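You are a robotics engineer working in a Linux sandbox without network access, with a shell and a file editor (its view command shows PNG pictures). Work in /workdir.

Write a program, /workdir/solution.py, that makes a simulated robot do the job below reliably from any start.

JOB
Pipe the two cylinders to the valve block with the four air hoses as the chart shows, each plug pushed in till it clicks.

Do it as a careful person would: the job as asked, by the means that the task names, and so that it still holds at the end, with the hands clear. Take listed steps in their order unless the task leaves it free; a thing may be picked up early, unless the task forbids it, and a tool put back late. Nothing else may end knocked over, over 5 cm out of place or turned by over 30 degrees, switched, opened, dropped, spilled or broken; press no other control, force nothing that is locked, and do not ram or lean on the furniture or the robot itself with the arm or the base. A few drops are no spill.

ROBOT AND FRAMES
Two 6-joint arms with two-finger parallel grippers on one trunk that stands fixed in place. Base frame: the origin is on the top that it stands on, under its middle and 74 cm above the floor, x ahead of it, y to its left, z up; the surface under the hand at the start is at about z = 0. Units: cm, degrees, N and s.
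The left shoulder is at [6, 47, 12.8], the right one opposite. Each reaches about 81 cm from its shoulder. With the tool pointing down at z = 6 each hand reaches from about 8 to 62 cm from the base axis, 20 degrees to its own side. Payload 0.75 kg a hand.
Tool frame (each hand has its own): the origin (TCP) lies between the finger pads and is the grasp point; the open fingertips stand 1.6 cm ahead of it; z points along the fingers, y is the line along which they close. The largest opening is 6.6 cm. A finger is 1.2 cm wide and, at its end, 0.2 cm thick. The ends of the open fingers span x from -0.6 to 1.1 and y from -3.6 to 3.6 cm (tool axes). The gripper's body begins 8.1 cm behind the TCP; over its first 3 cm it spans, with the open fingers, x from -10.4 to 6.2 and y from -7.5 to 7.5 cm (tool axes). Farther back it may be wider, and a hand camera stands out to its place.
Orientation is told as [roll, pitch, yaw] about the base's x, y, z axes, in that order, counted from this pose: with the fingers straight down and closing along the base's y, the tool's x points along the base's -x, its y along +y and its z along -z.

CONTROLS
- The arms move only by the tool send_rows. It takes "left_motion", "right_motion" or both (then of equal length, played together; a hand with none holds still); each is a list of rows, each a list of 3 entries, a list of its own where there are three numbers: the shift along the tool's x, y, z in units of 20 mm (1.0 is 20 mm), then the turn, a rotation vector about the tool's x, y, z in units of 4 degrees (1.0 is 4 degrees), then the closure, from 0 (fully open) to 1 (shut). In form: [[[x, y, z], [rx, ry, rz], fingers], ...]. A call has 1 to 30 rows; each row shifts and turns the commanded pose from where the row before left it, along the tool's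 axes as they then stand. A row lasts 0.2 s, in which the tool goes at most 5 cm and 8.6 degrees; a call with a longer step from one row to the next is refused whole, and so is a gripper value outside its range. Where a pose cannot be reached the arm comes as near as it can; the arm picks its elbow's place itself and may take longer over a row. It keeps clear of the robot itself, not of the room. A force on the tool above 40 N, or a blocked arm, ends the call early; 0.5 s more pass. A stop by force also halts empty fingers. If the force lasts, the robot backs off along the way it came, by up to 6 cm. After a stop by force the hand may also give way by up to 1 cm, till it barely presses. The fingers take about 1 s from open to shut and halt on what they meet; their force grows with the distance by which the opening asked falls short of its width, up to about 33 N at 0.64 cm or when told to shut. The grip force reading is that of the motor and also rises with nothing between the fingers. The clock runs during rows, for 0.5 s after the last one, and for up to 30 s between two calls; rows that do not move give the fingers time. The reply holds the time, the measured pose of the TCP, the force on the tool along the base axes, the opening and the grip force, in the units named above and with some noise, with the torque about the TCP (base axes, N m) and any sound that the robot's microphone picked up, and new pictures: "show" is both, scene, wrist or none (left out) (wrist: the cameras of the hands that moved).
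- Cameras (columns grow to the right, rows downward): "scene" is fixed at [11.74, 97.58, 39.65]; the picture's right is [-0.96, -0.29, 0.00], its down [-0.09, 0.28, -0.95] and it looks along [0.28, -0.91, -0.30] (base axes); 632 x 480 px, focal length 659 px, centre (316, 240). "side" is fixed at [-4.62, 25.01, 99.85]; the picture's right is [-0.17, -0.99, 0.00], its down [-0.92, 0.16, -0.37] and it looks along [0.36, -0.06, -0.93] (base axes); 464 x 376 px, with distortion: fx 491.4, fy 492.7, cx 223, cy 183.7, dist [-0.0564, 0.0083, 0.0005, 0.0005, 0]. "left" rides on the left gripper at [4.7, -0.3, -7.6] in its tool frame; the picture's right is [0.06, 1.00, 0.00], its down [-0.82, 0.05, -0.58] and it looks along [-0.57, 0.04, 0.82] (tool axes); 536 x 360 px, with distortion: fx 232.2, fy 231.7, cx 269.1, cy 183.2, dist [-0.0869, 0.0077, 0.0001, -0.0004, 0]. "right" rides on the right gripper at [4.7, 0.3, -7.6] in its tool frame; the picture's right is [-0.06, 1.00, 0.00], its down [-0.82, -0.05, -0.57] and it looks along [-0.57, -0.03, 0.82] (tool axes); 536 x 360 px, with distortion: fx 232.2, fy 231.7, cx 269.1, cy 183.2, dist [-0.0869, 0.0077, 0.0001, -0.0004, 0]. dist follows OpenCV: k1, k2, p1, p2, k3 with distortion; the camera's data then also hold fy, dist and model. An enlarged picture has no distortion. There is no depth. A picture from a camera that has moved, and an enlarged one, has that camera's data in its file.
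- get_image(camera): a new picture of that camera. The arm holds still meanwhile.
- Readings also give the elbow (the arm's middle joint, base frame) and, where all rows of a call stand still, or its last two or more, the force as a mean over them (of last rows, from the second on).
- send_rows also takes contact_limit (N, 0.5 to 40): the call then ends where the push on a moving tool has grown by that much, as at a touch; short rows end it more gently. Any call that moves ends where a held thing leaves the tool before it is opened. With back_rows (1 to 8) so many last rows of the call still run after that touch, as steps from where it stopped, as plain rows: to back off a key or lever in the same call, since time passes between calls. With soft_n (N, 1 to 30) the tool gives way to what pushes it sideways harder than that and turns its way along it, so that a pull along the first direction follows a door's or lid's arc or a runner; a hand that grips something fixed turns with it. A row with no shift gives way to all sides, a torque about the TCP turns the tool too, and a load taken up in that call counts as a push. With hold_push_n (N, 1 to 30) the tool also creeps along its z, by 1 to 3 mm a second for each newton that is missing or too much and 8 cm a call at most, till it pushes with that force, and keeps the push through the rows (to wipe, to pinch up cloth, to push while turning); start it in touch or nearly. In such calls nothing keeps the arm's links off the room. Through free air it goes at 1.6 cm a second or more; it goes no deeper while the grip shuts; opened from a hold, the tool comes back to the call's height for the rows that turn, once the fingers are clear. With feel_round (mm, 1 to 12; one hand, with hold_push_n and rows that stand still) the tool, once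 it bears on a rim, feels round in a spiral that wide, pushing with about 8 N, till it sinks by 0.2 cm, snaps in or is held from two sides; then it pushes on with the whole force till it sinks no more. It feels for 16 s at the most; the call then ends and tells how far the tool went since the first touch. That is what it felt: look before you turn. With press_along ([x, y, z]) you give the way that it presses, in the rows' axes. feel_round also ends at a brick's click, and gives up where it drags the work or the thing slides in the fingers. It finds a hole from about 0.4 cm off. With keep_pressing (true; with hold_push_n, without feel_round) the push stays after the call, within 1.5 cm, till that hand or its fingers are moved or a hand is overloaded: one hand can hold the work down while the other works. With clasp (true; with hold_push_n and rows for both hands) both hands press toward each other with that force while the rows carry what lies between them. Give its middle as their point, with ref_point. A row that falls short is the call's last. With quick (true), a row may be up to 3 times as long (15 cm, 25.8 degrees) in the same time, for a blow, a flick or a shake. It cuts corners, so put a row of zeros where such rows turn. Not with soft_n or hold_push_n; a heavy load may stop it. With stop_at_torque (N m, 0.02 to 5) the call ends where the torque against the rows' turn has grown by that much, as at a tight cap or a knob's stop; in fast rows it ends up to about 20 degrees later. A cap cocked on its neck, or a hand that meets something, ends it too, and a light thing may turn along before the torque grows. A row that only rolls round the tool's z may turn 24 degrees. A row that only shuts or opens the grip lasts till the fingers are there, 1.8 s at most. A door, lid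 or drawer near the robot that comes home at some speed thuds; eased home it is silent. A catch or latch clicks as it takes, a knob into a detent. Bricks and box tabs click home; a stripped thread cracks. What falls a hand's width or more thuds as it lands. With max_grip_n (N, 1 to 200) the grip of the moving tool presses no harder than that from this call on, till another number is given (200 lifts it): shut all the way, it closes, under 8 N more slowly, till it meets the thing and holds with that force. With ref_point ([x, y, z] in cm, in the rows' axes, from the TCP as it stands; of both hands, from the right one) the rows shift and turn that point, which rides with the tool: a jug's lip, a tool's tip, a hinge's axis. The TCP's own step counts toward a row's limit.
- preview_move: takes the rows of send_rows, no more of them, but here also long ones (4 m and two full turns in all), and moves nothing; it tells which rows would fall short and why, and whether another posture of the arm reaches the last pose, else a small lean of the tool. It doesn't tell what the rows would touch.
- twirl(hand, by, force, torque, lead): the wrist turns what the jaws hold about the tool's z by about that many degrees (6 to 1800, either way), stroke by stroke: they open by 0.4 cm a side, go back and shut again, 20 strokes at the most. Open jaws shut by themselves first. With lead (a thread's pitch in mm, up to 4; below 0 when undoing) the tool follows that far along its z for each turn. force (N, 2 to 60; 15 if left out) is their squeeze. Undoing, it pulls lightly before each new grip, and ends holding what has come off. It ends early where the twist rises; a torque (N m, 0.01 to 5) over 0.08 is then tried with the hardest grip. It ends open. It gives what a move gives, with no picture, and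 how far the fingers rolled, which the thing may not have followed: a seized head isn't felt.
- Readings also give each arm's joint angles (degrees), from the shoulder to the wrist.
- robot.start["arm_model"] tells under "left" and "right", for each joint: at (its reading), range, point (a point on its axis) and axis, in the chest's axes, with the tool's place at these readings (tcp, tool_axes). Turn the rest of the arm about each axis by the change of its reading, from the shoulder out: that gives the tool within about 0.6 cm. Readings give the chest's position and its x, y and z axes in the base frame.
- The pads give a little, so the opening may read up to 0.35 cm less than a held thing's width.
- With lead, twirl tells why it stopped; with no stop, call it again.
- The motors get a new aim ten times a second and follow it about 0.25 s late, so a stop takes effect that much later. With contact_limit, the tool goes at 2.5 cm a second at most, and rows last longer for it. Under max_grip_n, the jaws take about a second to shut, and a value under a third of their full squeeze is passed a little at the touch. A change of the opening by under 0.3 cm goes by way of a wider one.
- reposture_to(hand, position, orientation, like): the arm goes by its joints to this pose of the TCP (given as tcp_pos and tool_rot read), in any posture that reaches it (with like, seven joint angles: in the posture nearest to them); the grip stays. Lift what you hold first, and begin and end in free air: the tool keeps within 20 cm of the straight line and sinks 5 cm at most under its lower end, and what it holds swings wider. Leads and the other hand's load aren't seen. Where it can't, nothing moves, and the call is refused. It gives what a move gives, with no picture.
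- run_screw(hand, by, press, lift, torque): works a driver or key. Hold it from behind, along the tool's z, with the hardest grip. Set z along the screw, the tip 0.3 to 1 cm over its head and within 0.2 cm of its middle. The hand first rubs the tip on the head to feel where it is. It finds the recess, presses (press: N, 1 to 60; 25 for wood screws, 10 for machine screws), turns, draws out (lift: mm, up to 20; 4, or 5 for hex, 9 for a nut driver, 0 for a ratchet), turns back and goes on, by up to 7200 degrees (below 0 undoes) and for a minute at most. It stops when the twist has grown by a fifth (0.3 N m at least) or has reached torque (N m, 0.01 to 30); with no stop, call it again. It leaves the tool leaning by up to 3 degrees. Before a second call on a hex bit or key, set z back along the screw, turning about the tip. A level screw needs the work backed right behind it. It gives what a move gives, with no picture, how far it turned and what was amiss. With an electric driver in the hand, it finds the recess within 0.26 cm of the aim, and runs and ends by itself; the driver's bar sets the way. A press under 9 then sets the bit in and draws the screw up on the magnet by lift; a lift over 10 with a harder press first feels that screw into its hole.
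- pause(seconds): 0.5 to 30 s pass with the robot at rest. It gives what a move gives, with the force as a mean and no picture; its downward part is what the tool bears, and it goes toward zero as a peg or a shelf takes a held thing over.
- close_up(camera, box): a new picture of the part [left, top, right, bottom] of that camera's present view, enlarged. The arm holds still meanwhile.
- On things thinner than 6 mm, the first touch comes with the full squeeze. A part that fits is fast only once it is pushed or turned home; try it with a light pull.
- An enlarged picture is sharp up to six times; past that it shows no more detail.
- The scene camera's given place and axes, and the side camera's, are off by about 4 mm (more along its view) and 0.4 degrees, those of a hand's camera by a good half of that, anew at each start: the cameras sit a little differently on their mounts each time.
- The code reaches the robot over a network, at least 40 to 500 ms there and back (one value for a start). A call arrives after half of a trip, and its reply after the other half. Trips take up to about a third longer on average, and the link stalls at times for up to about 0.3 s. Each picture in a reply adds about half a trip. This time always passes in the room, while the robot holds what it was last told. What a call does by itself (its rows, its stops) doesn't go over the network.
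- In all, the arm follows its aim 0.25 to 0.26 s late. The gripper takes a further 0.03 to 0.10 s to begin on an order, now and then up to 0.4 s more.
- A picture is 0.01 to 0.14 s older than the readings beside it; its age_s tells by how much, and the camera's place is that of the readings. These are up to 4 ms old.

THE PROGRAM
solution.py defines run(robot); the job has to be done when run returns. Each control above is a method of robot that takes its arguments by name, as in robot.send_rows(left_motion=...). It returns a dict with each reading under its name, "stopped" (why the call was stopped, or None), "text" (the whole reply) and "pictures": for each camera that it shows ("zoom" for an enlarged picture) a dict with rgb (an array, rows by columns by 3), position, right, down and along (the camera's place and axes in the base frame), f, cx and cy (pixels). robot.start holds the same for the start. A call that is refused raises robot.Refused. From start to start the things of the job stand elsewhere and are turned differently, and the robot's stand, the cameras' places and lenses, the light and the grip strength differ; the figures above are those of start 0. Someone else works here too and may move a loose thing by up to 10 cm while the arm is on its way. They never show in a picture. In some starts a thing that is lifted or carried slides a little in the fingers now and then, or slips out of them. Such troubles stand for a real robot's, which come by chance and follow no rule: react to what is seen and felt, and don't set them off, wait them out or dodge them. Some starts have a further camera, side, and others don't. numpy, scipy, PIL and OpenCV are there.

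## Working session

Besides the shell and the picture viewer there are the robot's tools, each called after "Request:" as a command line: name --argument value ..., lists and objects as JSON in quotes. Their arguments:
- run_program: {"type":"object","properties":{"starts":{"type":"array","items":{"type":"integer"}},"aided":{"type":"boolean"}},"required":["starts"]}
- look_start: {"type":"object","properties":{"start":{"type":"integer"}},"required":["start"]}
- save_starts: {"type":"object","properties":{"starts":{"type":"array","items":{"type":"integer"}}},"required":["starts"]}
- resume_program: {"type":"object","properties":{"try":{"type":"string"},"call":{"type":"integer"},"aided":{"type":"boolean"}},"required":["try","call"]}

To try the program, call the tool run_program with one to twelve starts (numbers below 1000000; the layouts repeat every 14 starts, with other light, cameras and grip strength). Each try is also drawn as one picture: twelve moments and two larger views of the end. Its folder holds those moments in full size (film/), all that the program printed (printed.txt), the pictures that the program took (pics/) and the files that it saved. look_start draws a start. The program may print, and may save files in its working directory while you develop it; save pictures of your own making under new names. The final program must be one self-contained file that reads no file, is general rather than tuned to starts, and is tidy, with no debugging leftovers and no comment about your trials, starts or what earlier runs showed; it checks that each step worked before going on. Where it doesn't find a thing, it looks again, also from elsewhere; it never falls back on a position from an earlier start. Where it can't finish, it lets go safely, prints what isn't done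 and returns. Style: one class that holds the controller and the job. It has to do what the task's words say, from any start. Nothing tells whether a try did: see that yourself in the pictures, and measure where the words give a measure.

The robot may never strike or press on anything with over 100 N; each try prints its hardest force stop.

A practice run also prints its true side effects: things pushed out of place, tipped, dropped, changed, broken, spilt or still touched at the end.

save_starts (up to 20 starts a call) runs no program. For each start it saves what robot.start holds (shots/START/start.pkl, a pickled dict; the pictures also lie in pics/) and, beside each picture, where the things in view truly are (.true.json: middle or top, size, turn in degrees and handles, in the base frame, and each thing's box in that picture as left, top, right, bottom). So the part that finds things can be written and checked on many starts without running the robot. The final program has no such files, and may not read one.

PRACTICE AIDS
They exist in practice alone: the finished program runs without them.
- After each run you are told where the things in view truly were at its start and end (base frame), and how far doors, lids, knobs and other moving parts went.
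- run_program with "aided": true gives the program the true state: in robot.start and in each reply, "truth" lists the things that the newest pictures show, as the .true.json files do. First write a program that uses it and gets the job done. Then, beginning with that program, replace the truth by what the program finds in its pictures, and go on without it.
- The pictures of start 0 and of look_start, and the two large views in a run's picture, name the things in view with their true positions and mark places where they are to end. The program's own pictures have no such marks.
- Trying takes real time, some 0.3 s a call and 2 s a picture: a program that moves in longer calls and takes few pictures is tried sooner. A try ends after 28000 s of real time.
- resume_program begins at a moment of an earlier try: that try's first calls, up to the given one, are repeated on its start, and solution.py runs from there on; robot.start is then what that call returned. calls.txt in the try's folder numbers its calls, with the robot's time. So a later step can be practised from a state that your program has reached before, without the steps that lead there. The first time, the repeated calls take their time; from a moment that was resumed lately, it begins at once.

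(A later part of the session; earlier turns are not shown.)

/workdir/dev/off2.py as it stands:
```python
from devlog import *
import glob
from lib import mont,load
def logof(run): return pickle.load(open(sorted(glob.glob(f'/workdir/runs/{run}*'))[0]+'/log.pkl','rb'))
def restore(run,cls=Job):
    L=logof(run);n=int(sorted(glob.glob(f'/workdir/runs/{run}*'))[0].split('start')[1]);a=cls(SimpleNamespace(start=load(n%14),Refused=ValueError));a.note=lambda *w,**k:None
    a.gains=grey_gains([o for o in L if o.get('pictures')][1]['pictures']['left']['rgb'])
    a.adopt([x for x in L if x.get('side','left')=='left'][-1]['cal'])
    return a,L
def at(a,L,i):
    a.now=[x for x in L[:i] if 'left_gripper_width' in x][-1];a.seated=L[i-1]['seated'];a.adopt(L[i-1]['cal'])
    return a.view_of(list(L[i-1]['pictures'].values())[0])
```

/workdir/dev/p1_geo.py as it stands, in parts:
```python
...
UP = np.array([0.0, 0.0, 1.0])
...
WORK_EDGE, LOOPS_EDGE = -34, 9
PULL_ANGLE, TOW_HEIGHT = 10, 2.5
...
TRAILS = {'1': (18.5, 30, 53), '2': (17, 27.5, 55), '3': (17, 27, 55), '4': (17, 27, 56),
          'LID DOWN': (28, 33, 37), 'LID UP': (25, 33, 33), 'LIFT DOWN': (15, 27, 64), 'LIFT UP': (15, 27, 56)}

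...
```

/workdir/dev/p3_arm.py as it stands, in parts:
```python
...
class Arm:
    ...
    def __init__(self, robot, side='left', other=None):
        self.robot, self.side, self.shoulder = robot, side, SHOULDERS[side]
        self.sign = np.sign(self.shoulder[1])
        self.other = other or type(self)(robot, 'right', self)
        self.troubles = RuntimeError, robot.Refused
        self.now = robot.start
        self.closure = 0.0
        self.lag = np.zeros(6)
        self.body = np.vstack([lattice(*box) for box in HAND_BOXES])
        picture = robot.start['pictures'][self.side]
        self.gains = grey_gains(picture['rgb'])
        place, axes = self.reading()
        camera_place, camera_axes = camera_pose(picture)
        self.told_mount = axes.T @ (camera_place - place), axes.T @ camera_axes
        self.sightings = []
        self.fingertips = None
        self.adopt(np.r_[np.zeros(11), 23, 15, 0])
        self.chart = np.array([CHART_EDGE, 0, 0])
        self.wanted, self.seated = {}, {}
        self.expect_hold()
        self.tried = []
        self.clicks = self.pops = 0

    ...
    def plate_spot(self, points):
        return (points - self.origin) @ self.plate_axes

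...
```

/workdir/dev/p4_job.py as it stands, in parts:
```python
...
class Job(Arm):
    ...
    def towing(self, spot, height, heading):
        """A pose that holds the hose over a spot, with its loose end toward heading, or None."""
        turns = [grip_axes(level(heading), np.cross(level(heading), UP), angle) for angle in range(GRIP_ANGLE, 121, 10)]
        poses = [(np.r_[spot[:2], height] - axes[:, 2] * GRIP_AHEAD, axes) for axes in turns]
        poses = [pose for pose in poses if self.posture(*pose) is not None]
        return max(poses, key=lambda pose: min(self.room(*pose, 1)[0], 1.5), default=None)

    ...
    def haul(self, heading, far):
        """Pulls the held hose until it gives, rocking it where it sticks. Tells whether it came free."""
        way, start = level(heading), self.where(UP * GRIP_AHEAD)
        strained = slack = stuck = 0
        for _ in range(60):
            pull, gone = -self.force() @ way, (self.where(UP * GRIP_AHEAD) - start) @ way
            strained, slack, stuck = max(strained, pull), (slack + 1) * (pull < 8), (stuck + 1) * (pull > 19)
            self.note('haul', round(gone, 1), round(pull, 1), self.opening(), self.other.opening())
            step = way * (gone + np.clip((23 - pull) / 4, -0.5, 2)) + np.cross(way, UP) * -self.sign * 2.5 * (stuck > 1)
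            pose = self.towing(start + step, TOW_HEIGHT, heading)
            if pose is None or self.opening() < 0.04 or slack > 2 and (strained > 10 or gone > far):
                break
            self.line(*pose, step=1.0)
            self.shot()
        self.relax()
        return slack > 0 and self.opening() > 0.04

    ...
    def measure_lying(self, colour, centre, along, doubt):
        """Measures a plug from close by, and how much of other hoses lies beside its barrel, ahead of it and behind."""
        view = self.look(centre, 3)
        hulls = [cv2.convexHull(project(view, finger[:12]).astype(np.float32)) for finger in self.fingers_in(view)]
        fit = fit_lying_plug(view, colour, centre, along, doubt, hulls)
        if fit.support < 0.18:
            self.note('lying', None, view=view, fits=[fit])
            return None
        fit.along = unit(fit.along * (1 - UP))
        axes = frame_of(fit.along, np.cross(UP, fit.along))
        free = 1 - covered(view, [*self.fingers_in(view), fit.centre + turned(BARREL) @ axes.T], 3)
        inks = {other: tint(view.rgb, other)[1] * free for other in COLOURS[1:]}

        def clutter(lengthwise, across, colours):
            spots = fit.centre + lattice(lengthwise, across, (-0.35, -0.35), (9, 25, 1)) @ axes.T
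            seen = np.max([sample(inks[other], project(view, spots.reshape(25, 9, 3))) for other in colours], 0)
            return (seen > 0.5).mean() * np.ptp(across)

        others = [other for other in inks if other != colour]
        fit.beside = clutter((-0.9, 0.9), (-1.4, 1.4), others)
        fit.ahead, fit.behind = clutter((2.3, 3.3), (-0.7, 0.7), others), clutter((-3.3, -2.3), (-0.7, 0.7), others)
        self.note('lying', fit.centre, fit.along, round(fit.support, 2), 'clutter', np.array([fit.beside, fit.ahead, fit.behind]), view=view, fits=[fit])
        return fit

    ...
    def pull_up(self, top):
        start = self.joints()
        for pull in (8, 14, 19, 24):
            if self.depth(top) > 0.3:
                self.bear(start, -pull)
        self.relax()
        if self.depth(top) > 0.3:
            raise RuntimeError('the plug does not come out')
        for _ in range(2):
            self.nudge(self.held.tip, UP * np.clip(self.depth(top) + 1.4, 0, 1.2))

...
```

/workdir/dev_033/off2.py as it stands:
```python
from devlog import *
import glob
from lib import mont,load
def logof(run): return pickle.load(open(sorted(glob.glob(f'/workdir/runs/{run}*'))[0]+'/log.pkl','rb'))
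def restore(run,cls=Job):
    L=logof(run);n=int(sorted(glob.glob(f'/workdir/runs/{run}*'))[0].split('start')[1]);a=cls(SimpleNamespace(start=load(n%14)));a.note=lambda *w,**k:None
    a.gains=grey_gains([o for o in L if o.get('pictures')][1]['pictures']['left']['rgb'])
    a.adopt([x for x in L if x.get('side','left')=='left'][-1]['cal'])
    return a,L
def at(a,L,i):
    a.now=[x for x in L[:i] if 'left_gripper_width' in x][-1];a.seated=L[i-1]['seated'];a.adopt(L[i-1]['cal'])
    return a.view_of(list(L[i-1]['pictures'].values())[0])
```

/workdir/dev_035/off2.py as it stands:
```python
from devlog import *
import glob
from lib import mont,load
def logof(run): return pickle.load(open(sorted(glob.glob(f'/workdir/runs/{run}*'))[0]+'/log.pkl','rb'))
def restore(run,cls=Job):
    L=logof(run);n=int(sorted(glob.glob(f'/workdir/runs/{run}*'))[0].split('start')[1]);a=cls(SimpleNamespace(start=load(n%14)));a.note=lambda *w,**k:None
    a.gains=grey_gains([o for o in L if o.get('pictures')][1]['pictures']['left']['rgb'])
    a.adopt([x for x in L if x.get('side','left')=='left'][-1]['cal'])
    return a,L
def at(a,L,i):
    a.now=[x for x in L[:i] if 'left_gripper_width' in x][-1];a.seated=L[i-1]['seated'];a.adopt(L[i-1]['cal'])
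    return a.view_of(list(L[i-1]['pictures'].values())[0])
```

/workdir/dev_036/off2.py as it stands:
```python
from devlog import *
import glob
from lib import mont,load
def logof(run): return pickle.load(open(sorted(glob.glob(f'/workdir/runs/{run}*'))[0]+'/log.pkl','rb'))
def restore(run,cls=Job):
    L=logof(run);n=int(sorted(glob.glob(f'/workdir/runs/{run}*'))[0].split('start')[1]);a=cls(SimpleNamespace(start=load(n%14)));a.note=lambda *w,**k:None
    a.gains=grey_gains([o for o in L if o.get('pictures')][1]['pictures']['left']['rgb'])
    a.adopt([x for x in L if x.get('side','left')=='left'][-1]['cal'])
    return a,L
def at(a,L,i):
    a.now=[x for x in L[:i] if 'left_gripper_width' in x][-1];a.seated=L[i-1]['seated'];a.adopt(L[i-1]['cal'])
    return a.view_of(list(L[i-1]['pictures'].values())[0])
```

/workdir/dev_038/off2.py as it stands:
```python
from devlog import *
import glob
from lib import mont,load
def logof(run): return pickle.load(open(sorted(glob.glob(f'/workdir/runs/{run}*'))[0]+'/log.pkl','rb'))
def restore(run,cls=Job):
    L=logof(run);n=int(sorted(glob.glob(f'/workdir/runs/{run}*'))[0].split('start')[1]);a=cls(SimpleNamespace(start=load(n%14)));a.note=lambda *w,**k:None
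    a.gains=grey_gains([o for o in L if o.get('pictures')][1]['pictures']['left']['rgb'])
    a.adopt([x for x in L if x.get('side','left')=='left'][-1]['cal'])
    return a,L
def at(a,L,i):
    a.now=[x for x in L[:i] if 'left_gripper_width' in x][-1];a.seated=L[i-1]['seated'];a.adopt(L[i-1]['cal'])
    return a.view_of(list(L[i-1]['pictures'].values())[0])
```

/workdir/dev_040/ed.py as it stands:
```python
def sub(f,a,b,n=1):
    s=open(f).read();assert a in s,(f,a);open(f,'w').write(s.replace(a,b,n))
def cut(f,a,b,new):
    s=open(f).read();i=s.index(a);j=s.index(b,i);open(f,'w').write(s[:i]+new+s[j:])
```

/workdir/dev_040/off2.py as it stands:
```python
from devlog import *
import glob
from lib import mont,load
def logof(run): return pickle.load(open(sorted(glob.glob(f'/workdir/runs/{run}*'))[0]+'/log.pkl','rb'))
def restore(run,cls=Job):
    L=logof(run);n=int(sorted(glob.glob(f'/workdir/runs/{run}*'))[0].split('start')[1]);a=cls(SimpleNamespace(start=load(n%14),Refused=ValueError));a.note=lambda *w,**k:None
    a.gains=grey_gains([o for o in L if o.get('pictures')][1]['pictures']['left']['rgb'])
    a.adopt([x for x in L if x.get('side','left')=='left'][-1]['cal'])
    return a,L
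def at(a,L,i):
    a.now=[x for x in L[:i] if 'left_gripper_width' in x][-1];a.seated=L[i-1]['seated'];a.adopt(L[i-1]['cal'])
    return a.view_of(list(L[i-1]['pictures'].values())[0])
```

```bash
cd /workdir/dev; python - <<'EOF'
from off2 import *
ROW={1:18.3,6:18.3,12:18.3,2:28.3,7:28.3,9:28.3,10:28.3}
import os
for run in sorted(glob.glob('/workdir/runs/041*')+glob.glob('/workdir/runs/040*')):
    name=os.path.basename(run);L=logof(name);row=ROW.get(int(name.split('start')[1])%14,23.3)
    s='';on=False
    for i,o in enumerate(L,1):
        if o['tag'].startswith('swing_tail') and 'LID DOWN' in o['seated'] and 'LID UP' not in o['seated']: on=True;s+='\n   '
        if on and o.get('truth') and o.get('pictures'):
            P=[(np.array(t['centre'])-[row,15,0]).round().astype(int) for t in o['truth'] if t['name']=='red hose plug']
            P=[p for p in P if np.hypot(p[0]+.8,p[1]-16.5)>5]
            if P: s+=f" {o['tag'][:7]}{P[0]}"
            if P and o['tag'].startswith('sighted'): on=False
    print(name,s, [l.split()[-1] for l in open(run+'/trace.txt') if 'entry LID UP' in l])
EOF
```

```text
040_start25 
   
    check_h[23 24  1] sight_p[27 22  1] sight_p[26 22  1] sighted[26 22  1] ['-120)', '-120)']
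040_start28 
   
    check_h[12 18  1] sight_p[11 18  1] sight_p[11 18  1] sighted[11 18  1] ['-110)', '-110)']
040_start29 
   
    check_h[26 30  1] sight_p[28 31  1] sight_p[28 31  1] sight_p[28 31  1] sight_p[28 31  1] sight_p[28 31  1] sighted[28 31  1] ['35)', '35)']
040_start30 
    sighted[2 4 5] []
040_start31 
   
    check_h[25 25  1] sight_p[25 25  1] sight_p[25 25  1] sighted[25 25  1] ['-115)', '-115)']
040_start33  []
040_start34 
   
    check_h[30 22  1] sight_p[35 22  1] sight_p[35 22  1] sighted[34 22  1]
    check_h[29 23  1] sight_p[32 22  1] sight_p[32 22  1] sighted[32 22  1]
    check_h[26 30  1] sight_p[30 32  1] sight_p[30 32  1] sighted[30 32  1] ['30)', '30)', '30)', '30)', '30)', '30)', '30)', '30)']
040_start36 
   
    check_h[28 23  1] sight_p[28 23  1] sight_p[27 24  1] sighted[27 24  1]
    check_h[24 28  1] sight_p[24 28  1] sight_p[24 28  1] sighted[24 28  1] ['-115)', '-115)', '-115)', '-115)', '-115)', '-115)']
041_start42 
   
    check_h[17 29  1] sight_p[16 29  1] sight_p[16 29  1] sighted[16 29  1] ['-110)', '-110)']
041_start43 
   
    check_h[26 34  1] sight_p[30 36  1] sight_p[30 36  1] sighted[29 35  1] ['35)', '35)']
041_start44 
   
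    check_h[23 29  1] sight_p[23 29  1] sight_p[23 29  1] sighted[23 29  1] ['-100)', '-100)']
041_start47 
   
    check_h[15 43 -1] sight_p[16 43 -1] sight_p[15 43 -1] sighted[15 43 -2]
    check_h[27 28  1] sight_p[28 29  1] sight_p[29 30  1] sighted[30 30  1] ['-115)', '-115)', '-115)', '-115)', '-115)', '-115)']
041_start48 
   
    check_h[12 43 -3] sight_p[ 9 44 -8] sight_p[ 9 44 -8] sight_p[ 9 44 -8] sight_p[ 8 44 -7] sight_p[ 8 44 -9] sighted[ 8 44 -9]
    check_h[25 31  1] sight_p[29 32  1] sight_p[29 32  1] sighted[29 32  1] ['30)', '30)', '30)', '30)', '30)']
041_start50 
   
    check_h[15 43 -1] sight_p[15 43 -1] sight_p[15 43 -1] sighted[14 44 -2]
   
    check_h[19 30  1] sight_p[22 32  1] sight_p[23 33  1] sighted[24 33  1] ['-115)', '-115)', '-115)', '-115)', '-115)']
041_start52 
   
    check_h[13 26  1] sight_p[15 30  1] sight_p[14 31  1] sighted[15 32  1] ['-100)', '-100)']
```

```bash
cd /workdir/dev; cat > chartfin.py <<'EOF'
from off2 import *
import os,sys
for pat in sys.argv[1:]:
  for run in sorted(glob.glob(f'/workdir/runs/{pat}*')):
    name=os.path.basename(run)
    if not os.path.exists(run+'/log.pkl'): continue
    L=logof(name)
    C=[(i,np.r_[t['centre'][:2],t['yaw']]) for i,o in enumerate(L,1) for t in o.get('truth') or [] if t['name']=='air line chart']
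    H=[o for o in L if o['tag'].startswith('haul') and o['call']=='send_rows']
    d=np.array([c-C[0][1] for _,c in C])
    if H or abs(d).max()>.5: print(name,int(name.split('start')[1])%14,'hauls',len(H),'final',d[-1].round(1),'max',d[abs(d[:,:2]).sum(1).argmax()].round(1),'est',L[-1]['chart'].round(1))
EOF
python chartfin.py 038 039 040 041; cd ../runs;  f(){ awk -v a=$2 -v b=$3 '/^[0-9]+ /{n=$1} n>=a&&n<=b' $1/trace.txt | cut -c1-140; }; f 041_start52 36 43; f 041_start52 80 165 | grep -v "haul\|creep\|set_down" | head -50
```

```text
36 hold_chart<draw_out 66.2 [ 30.24 -17.5    8.97] F [-9.7, -3.9, 1.6] w 6.62 R  
37 hold_chart<draw_out 67.8 [ 29.95 -16.99   9.48] F [-3.5, -1.8, 3.5] w 0.33 R  
38 lead<hold_chart 68.8 [ 29.99 -17.14   9.43] F [9.1, 7.9, 9.6] w 0.31 R  
    > haul 0.0 -0.6 0.18 0.31
39 haul<draw_out 70.1 [19.71 19.53  3.32] F [6.3, -3.7, -1.7] w 0.18   
    > haul 1.8 4.9 0.18 0.31
40 haul<draw_out 71.4 [19.49 21.24  3.45] F [6.4, -4.4, -1.8] w 0.18   
    > haul 3.5 5.6 0.18 0.31
41 haul<draw_out 72.6 [19.08 21.78  3.55] F [8.2, -9.7, -2.3] w 0.19   
    > haul 4.1 11.1 0.19 0.31
42 haul<draw_out 73.9 [19.11 23.3   3.66] F [8.4, -10.4, -2.3] w 0.19   
    > haul 5.6 11.9 0.19 0.32
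43 haul<draw_out 75.0 [18.7  24.88  3.52] F [10.5, -11.2, -3.2] w 0.19   
    > haul 7.2 13.1 0.19 0.32
80 PIC look_for_catch<free_hose ('blue', array([12. , 13.1,  0.7]), 90) [([61.7, 19.4, 13.3], -86.0)] 
    > traced [23.65  1.9   3.7 ] 15.7
    > traced [23.5   3.55  3.8 ] 19.4
    > catch 1.11 [-0.16 20.72  0.3 ]
    > hold [19.74 39.39  0.3 ] [-0.49  0.87  0.  ] 1.7741900182337063
81 take_hose<draw_out 131.0 [19.92 38.73  8.5 ] F [-6.1, -0.2, 0.2] w 1.31   
82 take_hose<draw_out 132.7 [20.28 38.97  3.91] F [1.0, 0.2, 2.1] w 1.31   
    > down [ 0.06 -0.02  0.02]
87 take_hose<draw_out 137.1 [20.24 39.    1.53] F [-3.7, -0.3, 1.3] w 0.2   
88 lead<relax 138.0 [20.21 39.    1.58] F [-4.3, -0.5, -0.7] w 0.2   
89 take_hose<draw_out 138.8 [20.19 38.96  2.54] F [0.9, -0.3, -2.7] w 0.2   
    > leg -0.1 [  8.  26.  97. -29.  72. -54.]
90 tow<take_hose 140.6 [16.82 34.89  3.8 ] F [4.7, -0.5, -1.7] w 0.2   
91 hold_chart<draw_out 145.2 [ 25.48 -23.    17.11] F [-6.5, -3.9, 1.1] w 6.6 R  
92 hold_chart<draw_out 147.2 [ 29.62 -22.63   9.52] F [-8.8, -2.9, 3.9] w 6.62 R  
93 hold_chart<draw_out 148.7 [ 29.79 -18.87   8.73] F [-8.7, -4.0, 2.8] w 6.58 R  
94 hold_chart<draw_out 150.3 [ 29.41 -18.36   9.04] F [-7.7, -3.5, 3.2] w 0.26 R  
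95 lead<hold_chart 151.2 [ 29.42 -18.37   9.03] F [2.7, 5.0, 6.4] w 0.26 R  
103 lead<relax 160.5 [13.54 48.32  3.53] F [2.8, 0.3, -0.8] w 0.2   
104 tow<draw_out 165.0 [ 6.89 33.57 39.41] F [-0.2, -1.1, -2.4] w 0.2   
105 lead<relax 166.1 [ 27.77 -16.64   9.24] F [12.5, 6.5, -6.5] w 0.26 R  
106 leave_chart<draw_out 167.1 [ 28.21 -15.3   11.27] F [-10.0, -5.5, 1.2] w 0.26 R  
107 leave_chart<draw_out 169.6 [ 28.29 -15.38  11.22] F [2.6, 1.6, -0.8] w 6.61 R  
108 leave_chart<draw_out 171.5 [ 29.62 -23.06   7.7 ] F [10.4, 4.3, -4.1] w 6.61 R  
109 leave_chart<draw_out 173.1 [ 25.25 -22.86  18.13] F [8.6, 2.7, -2.4] w 6.61 R  
110 rest<leave_chart 178.0 [ -6.89 -55.14  25.61] F [2.9, 0.3, 2.1] w 6.61 R  
111 tow<draw_out 183.7 [18.67 -6.74  1.5 ] F [-4.7, 3.3, 1.2] w 0.21   
112 free_hose<free_hoses 184.8 [18.92 -6.85  1.51] F [1.4, -0.6, 1.5] w 2.0   
113 free_hose<free_hoses 186.0 [18.76 -6.77  8.89] F [1.9, 1.0, -2.4] w 2.0   
114 look_for_catch<free_hose 190.0 [17.34  5.91 21.1 ] F [2.5, -2.3, -0.4] w 6.6   
115 PIC look_for_catch<free_hose ('red', array([18.2,  7.9,  0.7]), 90) [([62.7, 18.1, 13.3], -90.0)] 
    > traced [24.45  2.95  0.2 ] 12.6
    > traced [24.45  2.95  0.2 ] 12.6
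116 look_for_catch<free_hose 192.8 [18.44 14.21 21.16] F [7.4, -2.2, 2.0] w 6.6   
117 PIC look_for_catch<free_hose ('red', array([18.2,  7.9,  0.7]), 90) [([62.7, 18.1, 13.3], -90.0)] 
    > traced [24.55  2.85  0.1 ] 17.8
    > traced [24.55  2.85  0.1 ] 17.8
118 stray_hoses<gather 195.6 [12.95 18.95 29.09] F [5.5, -1.9, 2.9] w 6.6   
119 PIC stray_hoses<gather ('blue', array([12. , 13.2,  0.7]), 90)  
120 stray_hoses<gather 198.5 [13.85 31.27 27.23] F [5.0, -0.7, 3.1] w 6.6   
121 PIC stray_hoses<gather ('yellow', array([ 8.7, 28.8,  0.7]), 90)  
122 stray_hoses<gather 201.7 [13.78  3.79 26.77] F [-5.6, 3.8, -2.9] w 6.6   
123 PIC stray_hoses<gather ('red', array([7.3, 8.1, 1.5]), 90)  
    > STRAY LID UP
124 sighted_plugs<find_plug 204.2 [13.13 19.04 28.81] F [6.1, -2.5, 2.7] w 6.6   
125 PIC sighted_plugs<find_plug ('blue', array([12. , 13.2,  0.7]), 90)  
    > plug 1.2 [18.22  7.84  0.65] 40 0 (1.4, True)
    > plug 0.94 [7.2  7.99 1.45] 152 0 (4.6, True)
    > plug 0.67 [16.13 -0.92  0.65] -24 0 False
    > plug 0.65 [11.75  4.45  0.65] 104 0 FalseTraceback (most recent call last):
  File "/workdir/dev/chartfin.py", line 11, in <module>
    if H or abs(d).max()>.5: print(name,int(name.split('start')[1])%14,'hauls',len(H),'final',d[-1].round(1),'max',d[abs(d[:,:2]).sum(1).argmax()].round(1),'est',L[-1]['chart'].round(1))
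            ~~~~~~~~~~^^
    return umr_maximum(a, axis, None, out, keepdims, initial, where)
ValueError: zero-size array to reduction operation maximum which has no identity
```

```bash
cd /workdir/dev; sed -i "s/    H=\[o for/    if not C: continue\n    H=[o for/" chartfin.py; python chartfin.py 036 037 038 039 040 041; grep -n "entry\|take_hose\|tow<" ../runs/041_start52/trace.txt | head -14 | cut -c1-120; python - <<'EOF'
from off2 import *
for run in ('041_start52','041_start42'):
  L=logof(run)
  for i,o in enumerate(L,1):
    if o['tag'].startswith('haul') and i<70 and 'right_tcp_pos' in o: print(i,(np.array(o['right_tcp_pos'])).round(1),o['left_ft_force'][1],end='; ')
  print()
EOF
```

```text
036_start14 0 hauls 30 final [ 1.3 -0.4 -1. ] max [-3.1  2.8  6. ] est [26.3 -0.2 -0.5]
036_start18 4 hauls 27 final [ 1.6 -0.4 -2. ] max [-3.1  3.   5. ] est [26.5 -0.1 -1.8]
037_start18 4 hauls 27 final [ 1.8 -0.6 -1. ] max [-2.7  2.8  4. ] est [26.8 -0.3 -1.2]
037_start26 12 hauls 0 final [ 2.2 -0.4  0. ] max [ 2.2 -0.4  0. ] est [25. -0.  0.]
039_start24 10 hauls 29 final [ 1.7  0.7 -1. ] max [-3.8  4.8  6. ] est [26.8  0.8 -1.1]
039_start25 11 hauls 26 final [ 0.9 -0.2 -3. ] max [-3.5  2.8  5. ] est [26.   0.4 -2.6]
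039_start28 0 hauls 35 final [ 1.6 -0.7 -2. ] max [-3.3  2.9  6. ] est [26.6 -0.4 -1.6]
039_start32 4 hauls 35 final [ 1.7 -0.3 -2. ] max [-3.1  3.3  5. ] est [26.6 -0.1 -1.6]
039_start33 5 hauls 0 final [ 0.8 25.7 -7. ] max [ -5.8  28.8 -24. ] est [25.2 -0.   0.3]
040_start25 11 hauls 27 final [ 0.8 -0.2 -2. ] max [-3.4  2.5  5. ] est [25.8  0.1 -2. ]
040_start28 0 hauls 33 final [ 1.5 -0.4 -2. ] max [-3.1  2.9  6. ] est [26.6 -0.2 -1.5]
040_start29 1 hauls 7 final [1. 0. 0.] max [1.1 0.  0. ] est [26.2 -0.   0.2]
040_start33 5 hauls 12 final [1.3 0.7 2. ] max [1.6 2.  2. ] est [26.6  0.5  2.2]
041_start42 0 hauls 31 final [ 1.2 -0.5 -2. ] max [-3.2  2.9  5. ] est [26.2 -0.  -2.3]
041_start47 5 hauls 15 final [1.3 0.3 2. ] max [1.5 1.8 1. ] est [26.6 -0.   1.7]
041_start52 10 hauls 38 final [-0.5  3.1  0. ] max [-13.8  12.6   9. ] est [24.6  2.8  0.1]
39:24 take_hose<draw_out 42.2 [22.83 -7.52  8.45] F [-4.9, 2.0, -0.2] w 1.33   
40:25 take_hose<draw_out 43.9 [22.75 -7.8   4.15] F [0.6, 0.0, 2.2] w 1.33   
42:27 set_down<take_hose 45.5 [22.63 -7.98  2.15] F [-4.9, 2.6, 0.4] w 1.33   
43:28 set_down<take_hose 46.4 [22.63 -8.05  1.54] F [-5.6, 4.1, 1.4] w 1.33   
44:29 set_down<take_hose 47.2 [22.64 -8.03  1.54] F [2.4, -1.2, 7.5] w 1.34   
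46:30 take_hose<draw_out 48.5 [22.4  -8.05  1.51] F [-6.7, 3.6, 4.2] w 0.23   
48:32 take_hose<draw_out 50.3 [22.29 -8.05  2.04] F [3.6, -1.0, -1.9] w 0.23   
52:33 tow<take_hose 57.3 [20.24 17.78  4.03] F [-1.7, 1.1, 1.1] w 0.19   
137:81 take_hose<draw_out 131.0 [19.92 38.73  8.5 ] F [-6.1, -0.2, 0.2] w 1.31   
138:82 take_hose<draw_out 132.7 [20.28 38.97  3.91] F [1.0, 0.2, 2.1] w 1.31   
140:84 set_down<take_hose 134.4 [20.17 39.    2.15] F [-5.2, -0.4, 0.9] w 1.31   
141:85 set_down<take_hose 135.2 [20.21 39.    1.53] F [-4.5, -0.6, 1.1] w 1.31   
142:86 set_down<take_hose 136.1 [20.22 39.    1.53] F [-4.8, 0.0, 0.4] w 1.31   
144:87 take_hose<draw_out 137.1 [20.24 39.    1.53] F [-3.7, -0.3, 1.3] w 0.2   
39 [60.8 -1.2  9.4] -3.7; 40 [60.8 -1.2  9.4] -4.4; 41 [60.8 -1.2  9.4] -9.7; 42 [60.4 -0.9  9.4] -10.4; 43 [59.8 -0.2  9.4] -11.2; 44 [59.4  0.3  9.4] -12.6; 45 [58.8  1.   9.4] -15.2; 46 [58.2  1.6  9.4] -16.8; 47 [58.2  1.7  9.4] -17.2; 48 [57.9  1.9  9.5] -17.3; 49 [57.9  1.9  9.5] -18.0; 50 [57.8  2.1  9.5] -17.4; 51 [57.7  2.1  9.5] -18.6; 52 [57.7  2.1  9.5] -17.8; 53 [57.5  2.4  9.6] -18.9; 54 [57.5  2.4  9.6] -15.6; 55 [57.5  2.4  9.5] -14.4; 56 [57.4  2.5  9.5] -14.4; 57 [57.4  2.5  9.5] -14.8; 58 [57.3  2.5  9.6] -17.9; 59 [57.3  2.6  9.6] -19.6; 60 [57.1  2.7  9.6] -12.5; 61 [57.2  2.6  9.5] -15.2; 62 [57.2  2.6  9.5] -17.3; 63 [57.1  2.8  9.6] -19.3; 64 [57.   2.8  9.6] -18.9; 65 [56.9  2.9  9.6] -15.1; 66 [56.9  2.9  9.6] -18.2; 67 [56.9  2.9  9.6] -20.9; 68 [56.9  2.9  9.6] -22.1; 69 [56.3  3.5  9.5] 0.8; 
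40 [55.1 -1.6  9. ] -4.6; 41 [55.1 -1.7  9. ] -4.4; 42 [55.1 -1.7  9. ] -11.6; 43 [54.9 -1.4  9. ] -13.9; 44 [54.6 -1.1  9. ] -14.4; 45 [54.3 -0.7  9. ] -17.1; 46 [54.  -0.5  9. ] -16.9; 47 [53.8 -0.2  9. ] -19.2; 48 [53.8 -0.2  9. ] -20.2; 49 [53.3  0.3  9. ] -17.8; 50 [53.2  0.4  9. ] -17.7; 51 [53.1  0.5  9. ] -20.2; 52 [53.1  0.5  9. ] -16.4; 53 [53.   0.6  9. ] -16.1; 54 [53.   0.8  9. ] -22.4; 55 [53.   0.8  9. ] -15.6; 56 [52.9  0.8  9. ] -21.4; 57 [52.9  0.8  9. ] -16.9; 58 [52.8  0.8  9. ] -22.5; 59 [52.8  0.9  9. ] -16.1; 60 [52.8  0.9  9. ] -21.0; 61 [52.8  0.9  9. ] -18.1; 62 [52.8  0.9  9. ] -21.0; 63 [52.8  0.9  9. ] -17.4; 64 [52.8  0.9  9. ] -20.0; 65 [52.8  0.9  9. ] -18.1; 66 [52.6  1.   9. ] -13.5; 67 [52.6  1.   9. ] -17.9; 68 [54.4 -0.7  9. ] 3.3; 69 [56.3 -2.9  9. ] 0.4; 
```

```bash
cd /workdir/dev; cat > /tmp/e7.py <<'EOF'
from ed import *
G,A,J='p1_geo.py','p3_arm.py','p4_job.py'
sub(A,"                self.lag = np.zeros(6)\n                raise RuntimeError(reply['stopped'])","                self.lag = self.other.lag = np.zeros(6)\n                raise RuntimeError(reply['stopped'])")
sub(J,'''        """Pulls the held hose until it gives, rocking it where it sticks. Tells whether it came free."""''','''        """Pulls the held hose until it gives, rocking it where it sticks, and rising over what lies beyond the
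        edge of the work. Tells whether it came free."""''')
sub(J,"            pose = self.towing(start + step, TOW_HEIGHT, heading)\n","            beyond = WORK_EDGE - 1 - self.plate_spot(start + step)[1]\n            pose = self.towing(start + step, TOW_HEIGHT + np.clip(1.5 * beyond, 0, 5.5), heading)\n")
sub(G,"'LID DOWN': (28, 33, 37), 'LID UP': (25, 33, 33)","'LID DOWN': (27, 31.5, 35), 'LID UP': (25, 31, 30)")
sub(J,"for pull in (8, 14, 19, 24):","for pull in (8, 14, 19, 24, 27, 30):")
sub(J,"        if fit.support < 0.18:\n","        if fit.support < 0.18 or fit.centre[2] < -0.5:\n")
EOF
PYTHONPATH=. python /tmp/e7.py; python build.py; grep -h "> lying \[" ../runs/04[01]*/trace.txt | sed 's/.*lying \[//; s/\].*//' | awk '{print $3}' | sort -n | head -12 | xargs
```

```text
unused: []
long: [344, 374, 415, 435, 476, 497, 655, 749, 825, 874, 875, 919, 1117, 1118, 1261, 1414] lines 1692
-1.64 -1.6 -1.45 -1.44 0.23 0.29 0.31 0.34 0.34 0.34 0.37 0.37
```

```bash
cd /workdir; ls; ls dev; wc -l dev/p*.py; cat solution.py; ls runs | tail -10
```

```text
black.pkl
black2.pkl
blkf.pkl
dev
dev_016
dev_024
dev_028
dev_033
dev_035
dev_036
dev_038
dev_040
held.pkl
lying.pkl
pics
runs
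shots
solution.py
start0
survey.pkl
v
__pycache__
a.py
aid2.py
aided.py
arm.py
ba0.py
ba1.py
ba2.py
blk2.py
blk3.py
blk4.py
blk5.py
blk6.py
blk7.py
blk_collect.py
blk_test.py
build.py
built.py
cal.pkl
calrun.py
chartfin.py
ctl.py
design.py
design_r.py
devlog.py
dry.py
drytest.py
ed.py
ev.py
exp1.py
exp_peel.py
exp_push.py
exp_swing.py
fake.py
fin.py
fits.py
fric.py
head.txt
held_collect.py
held_test.py
hl.py
holds.py
lay.py
lib.py
model_ba.py
mont.py
multi.py
off.py
off2.py
p1_geo.py
p2_see.py
p3_arm.py
p4_job.py
plan.py
ring0.py
servo0.py
servo1.py
show.py
stiff.py
strip.py
stub.py
t_catch.py
t_chart.py
t_find.py
t_find2.py
t_held.py
t_lying.py
t_lying2.py
t_model.py
t_ring2.py
t_stand.py
t_tip.py
t_trace.py
t_trace2.py
tag.py
tails.py
tl.py
vw.py
zh.py
  164 dev/p1_geo.py
  339 dev/p2_see.py
  357 dev/p3_arm.py
  869 dev/p4_job.py
   79 dev/plan.py
 1808 total
import sys; sys.path.insert(0,'/workdir/dev')
from devlog import *
def run(robot): X(robot).go()
040_start33
040_start34
040_start36
041_start42
041_start43
041_start44
041_start47
041_start48
041_start50
041_start52
```

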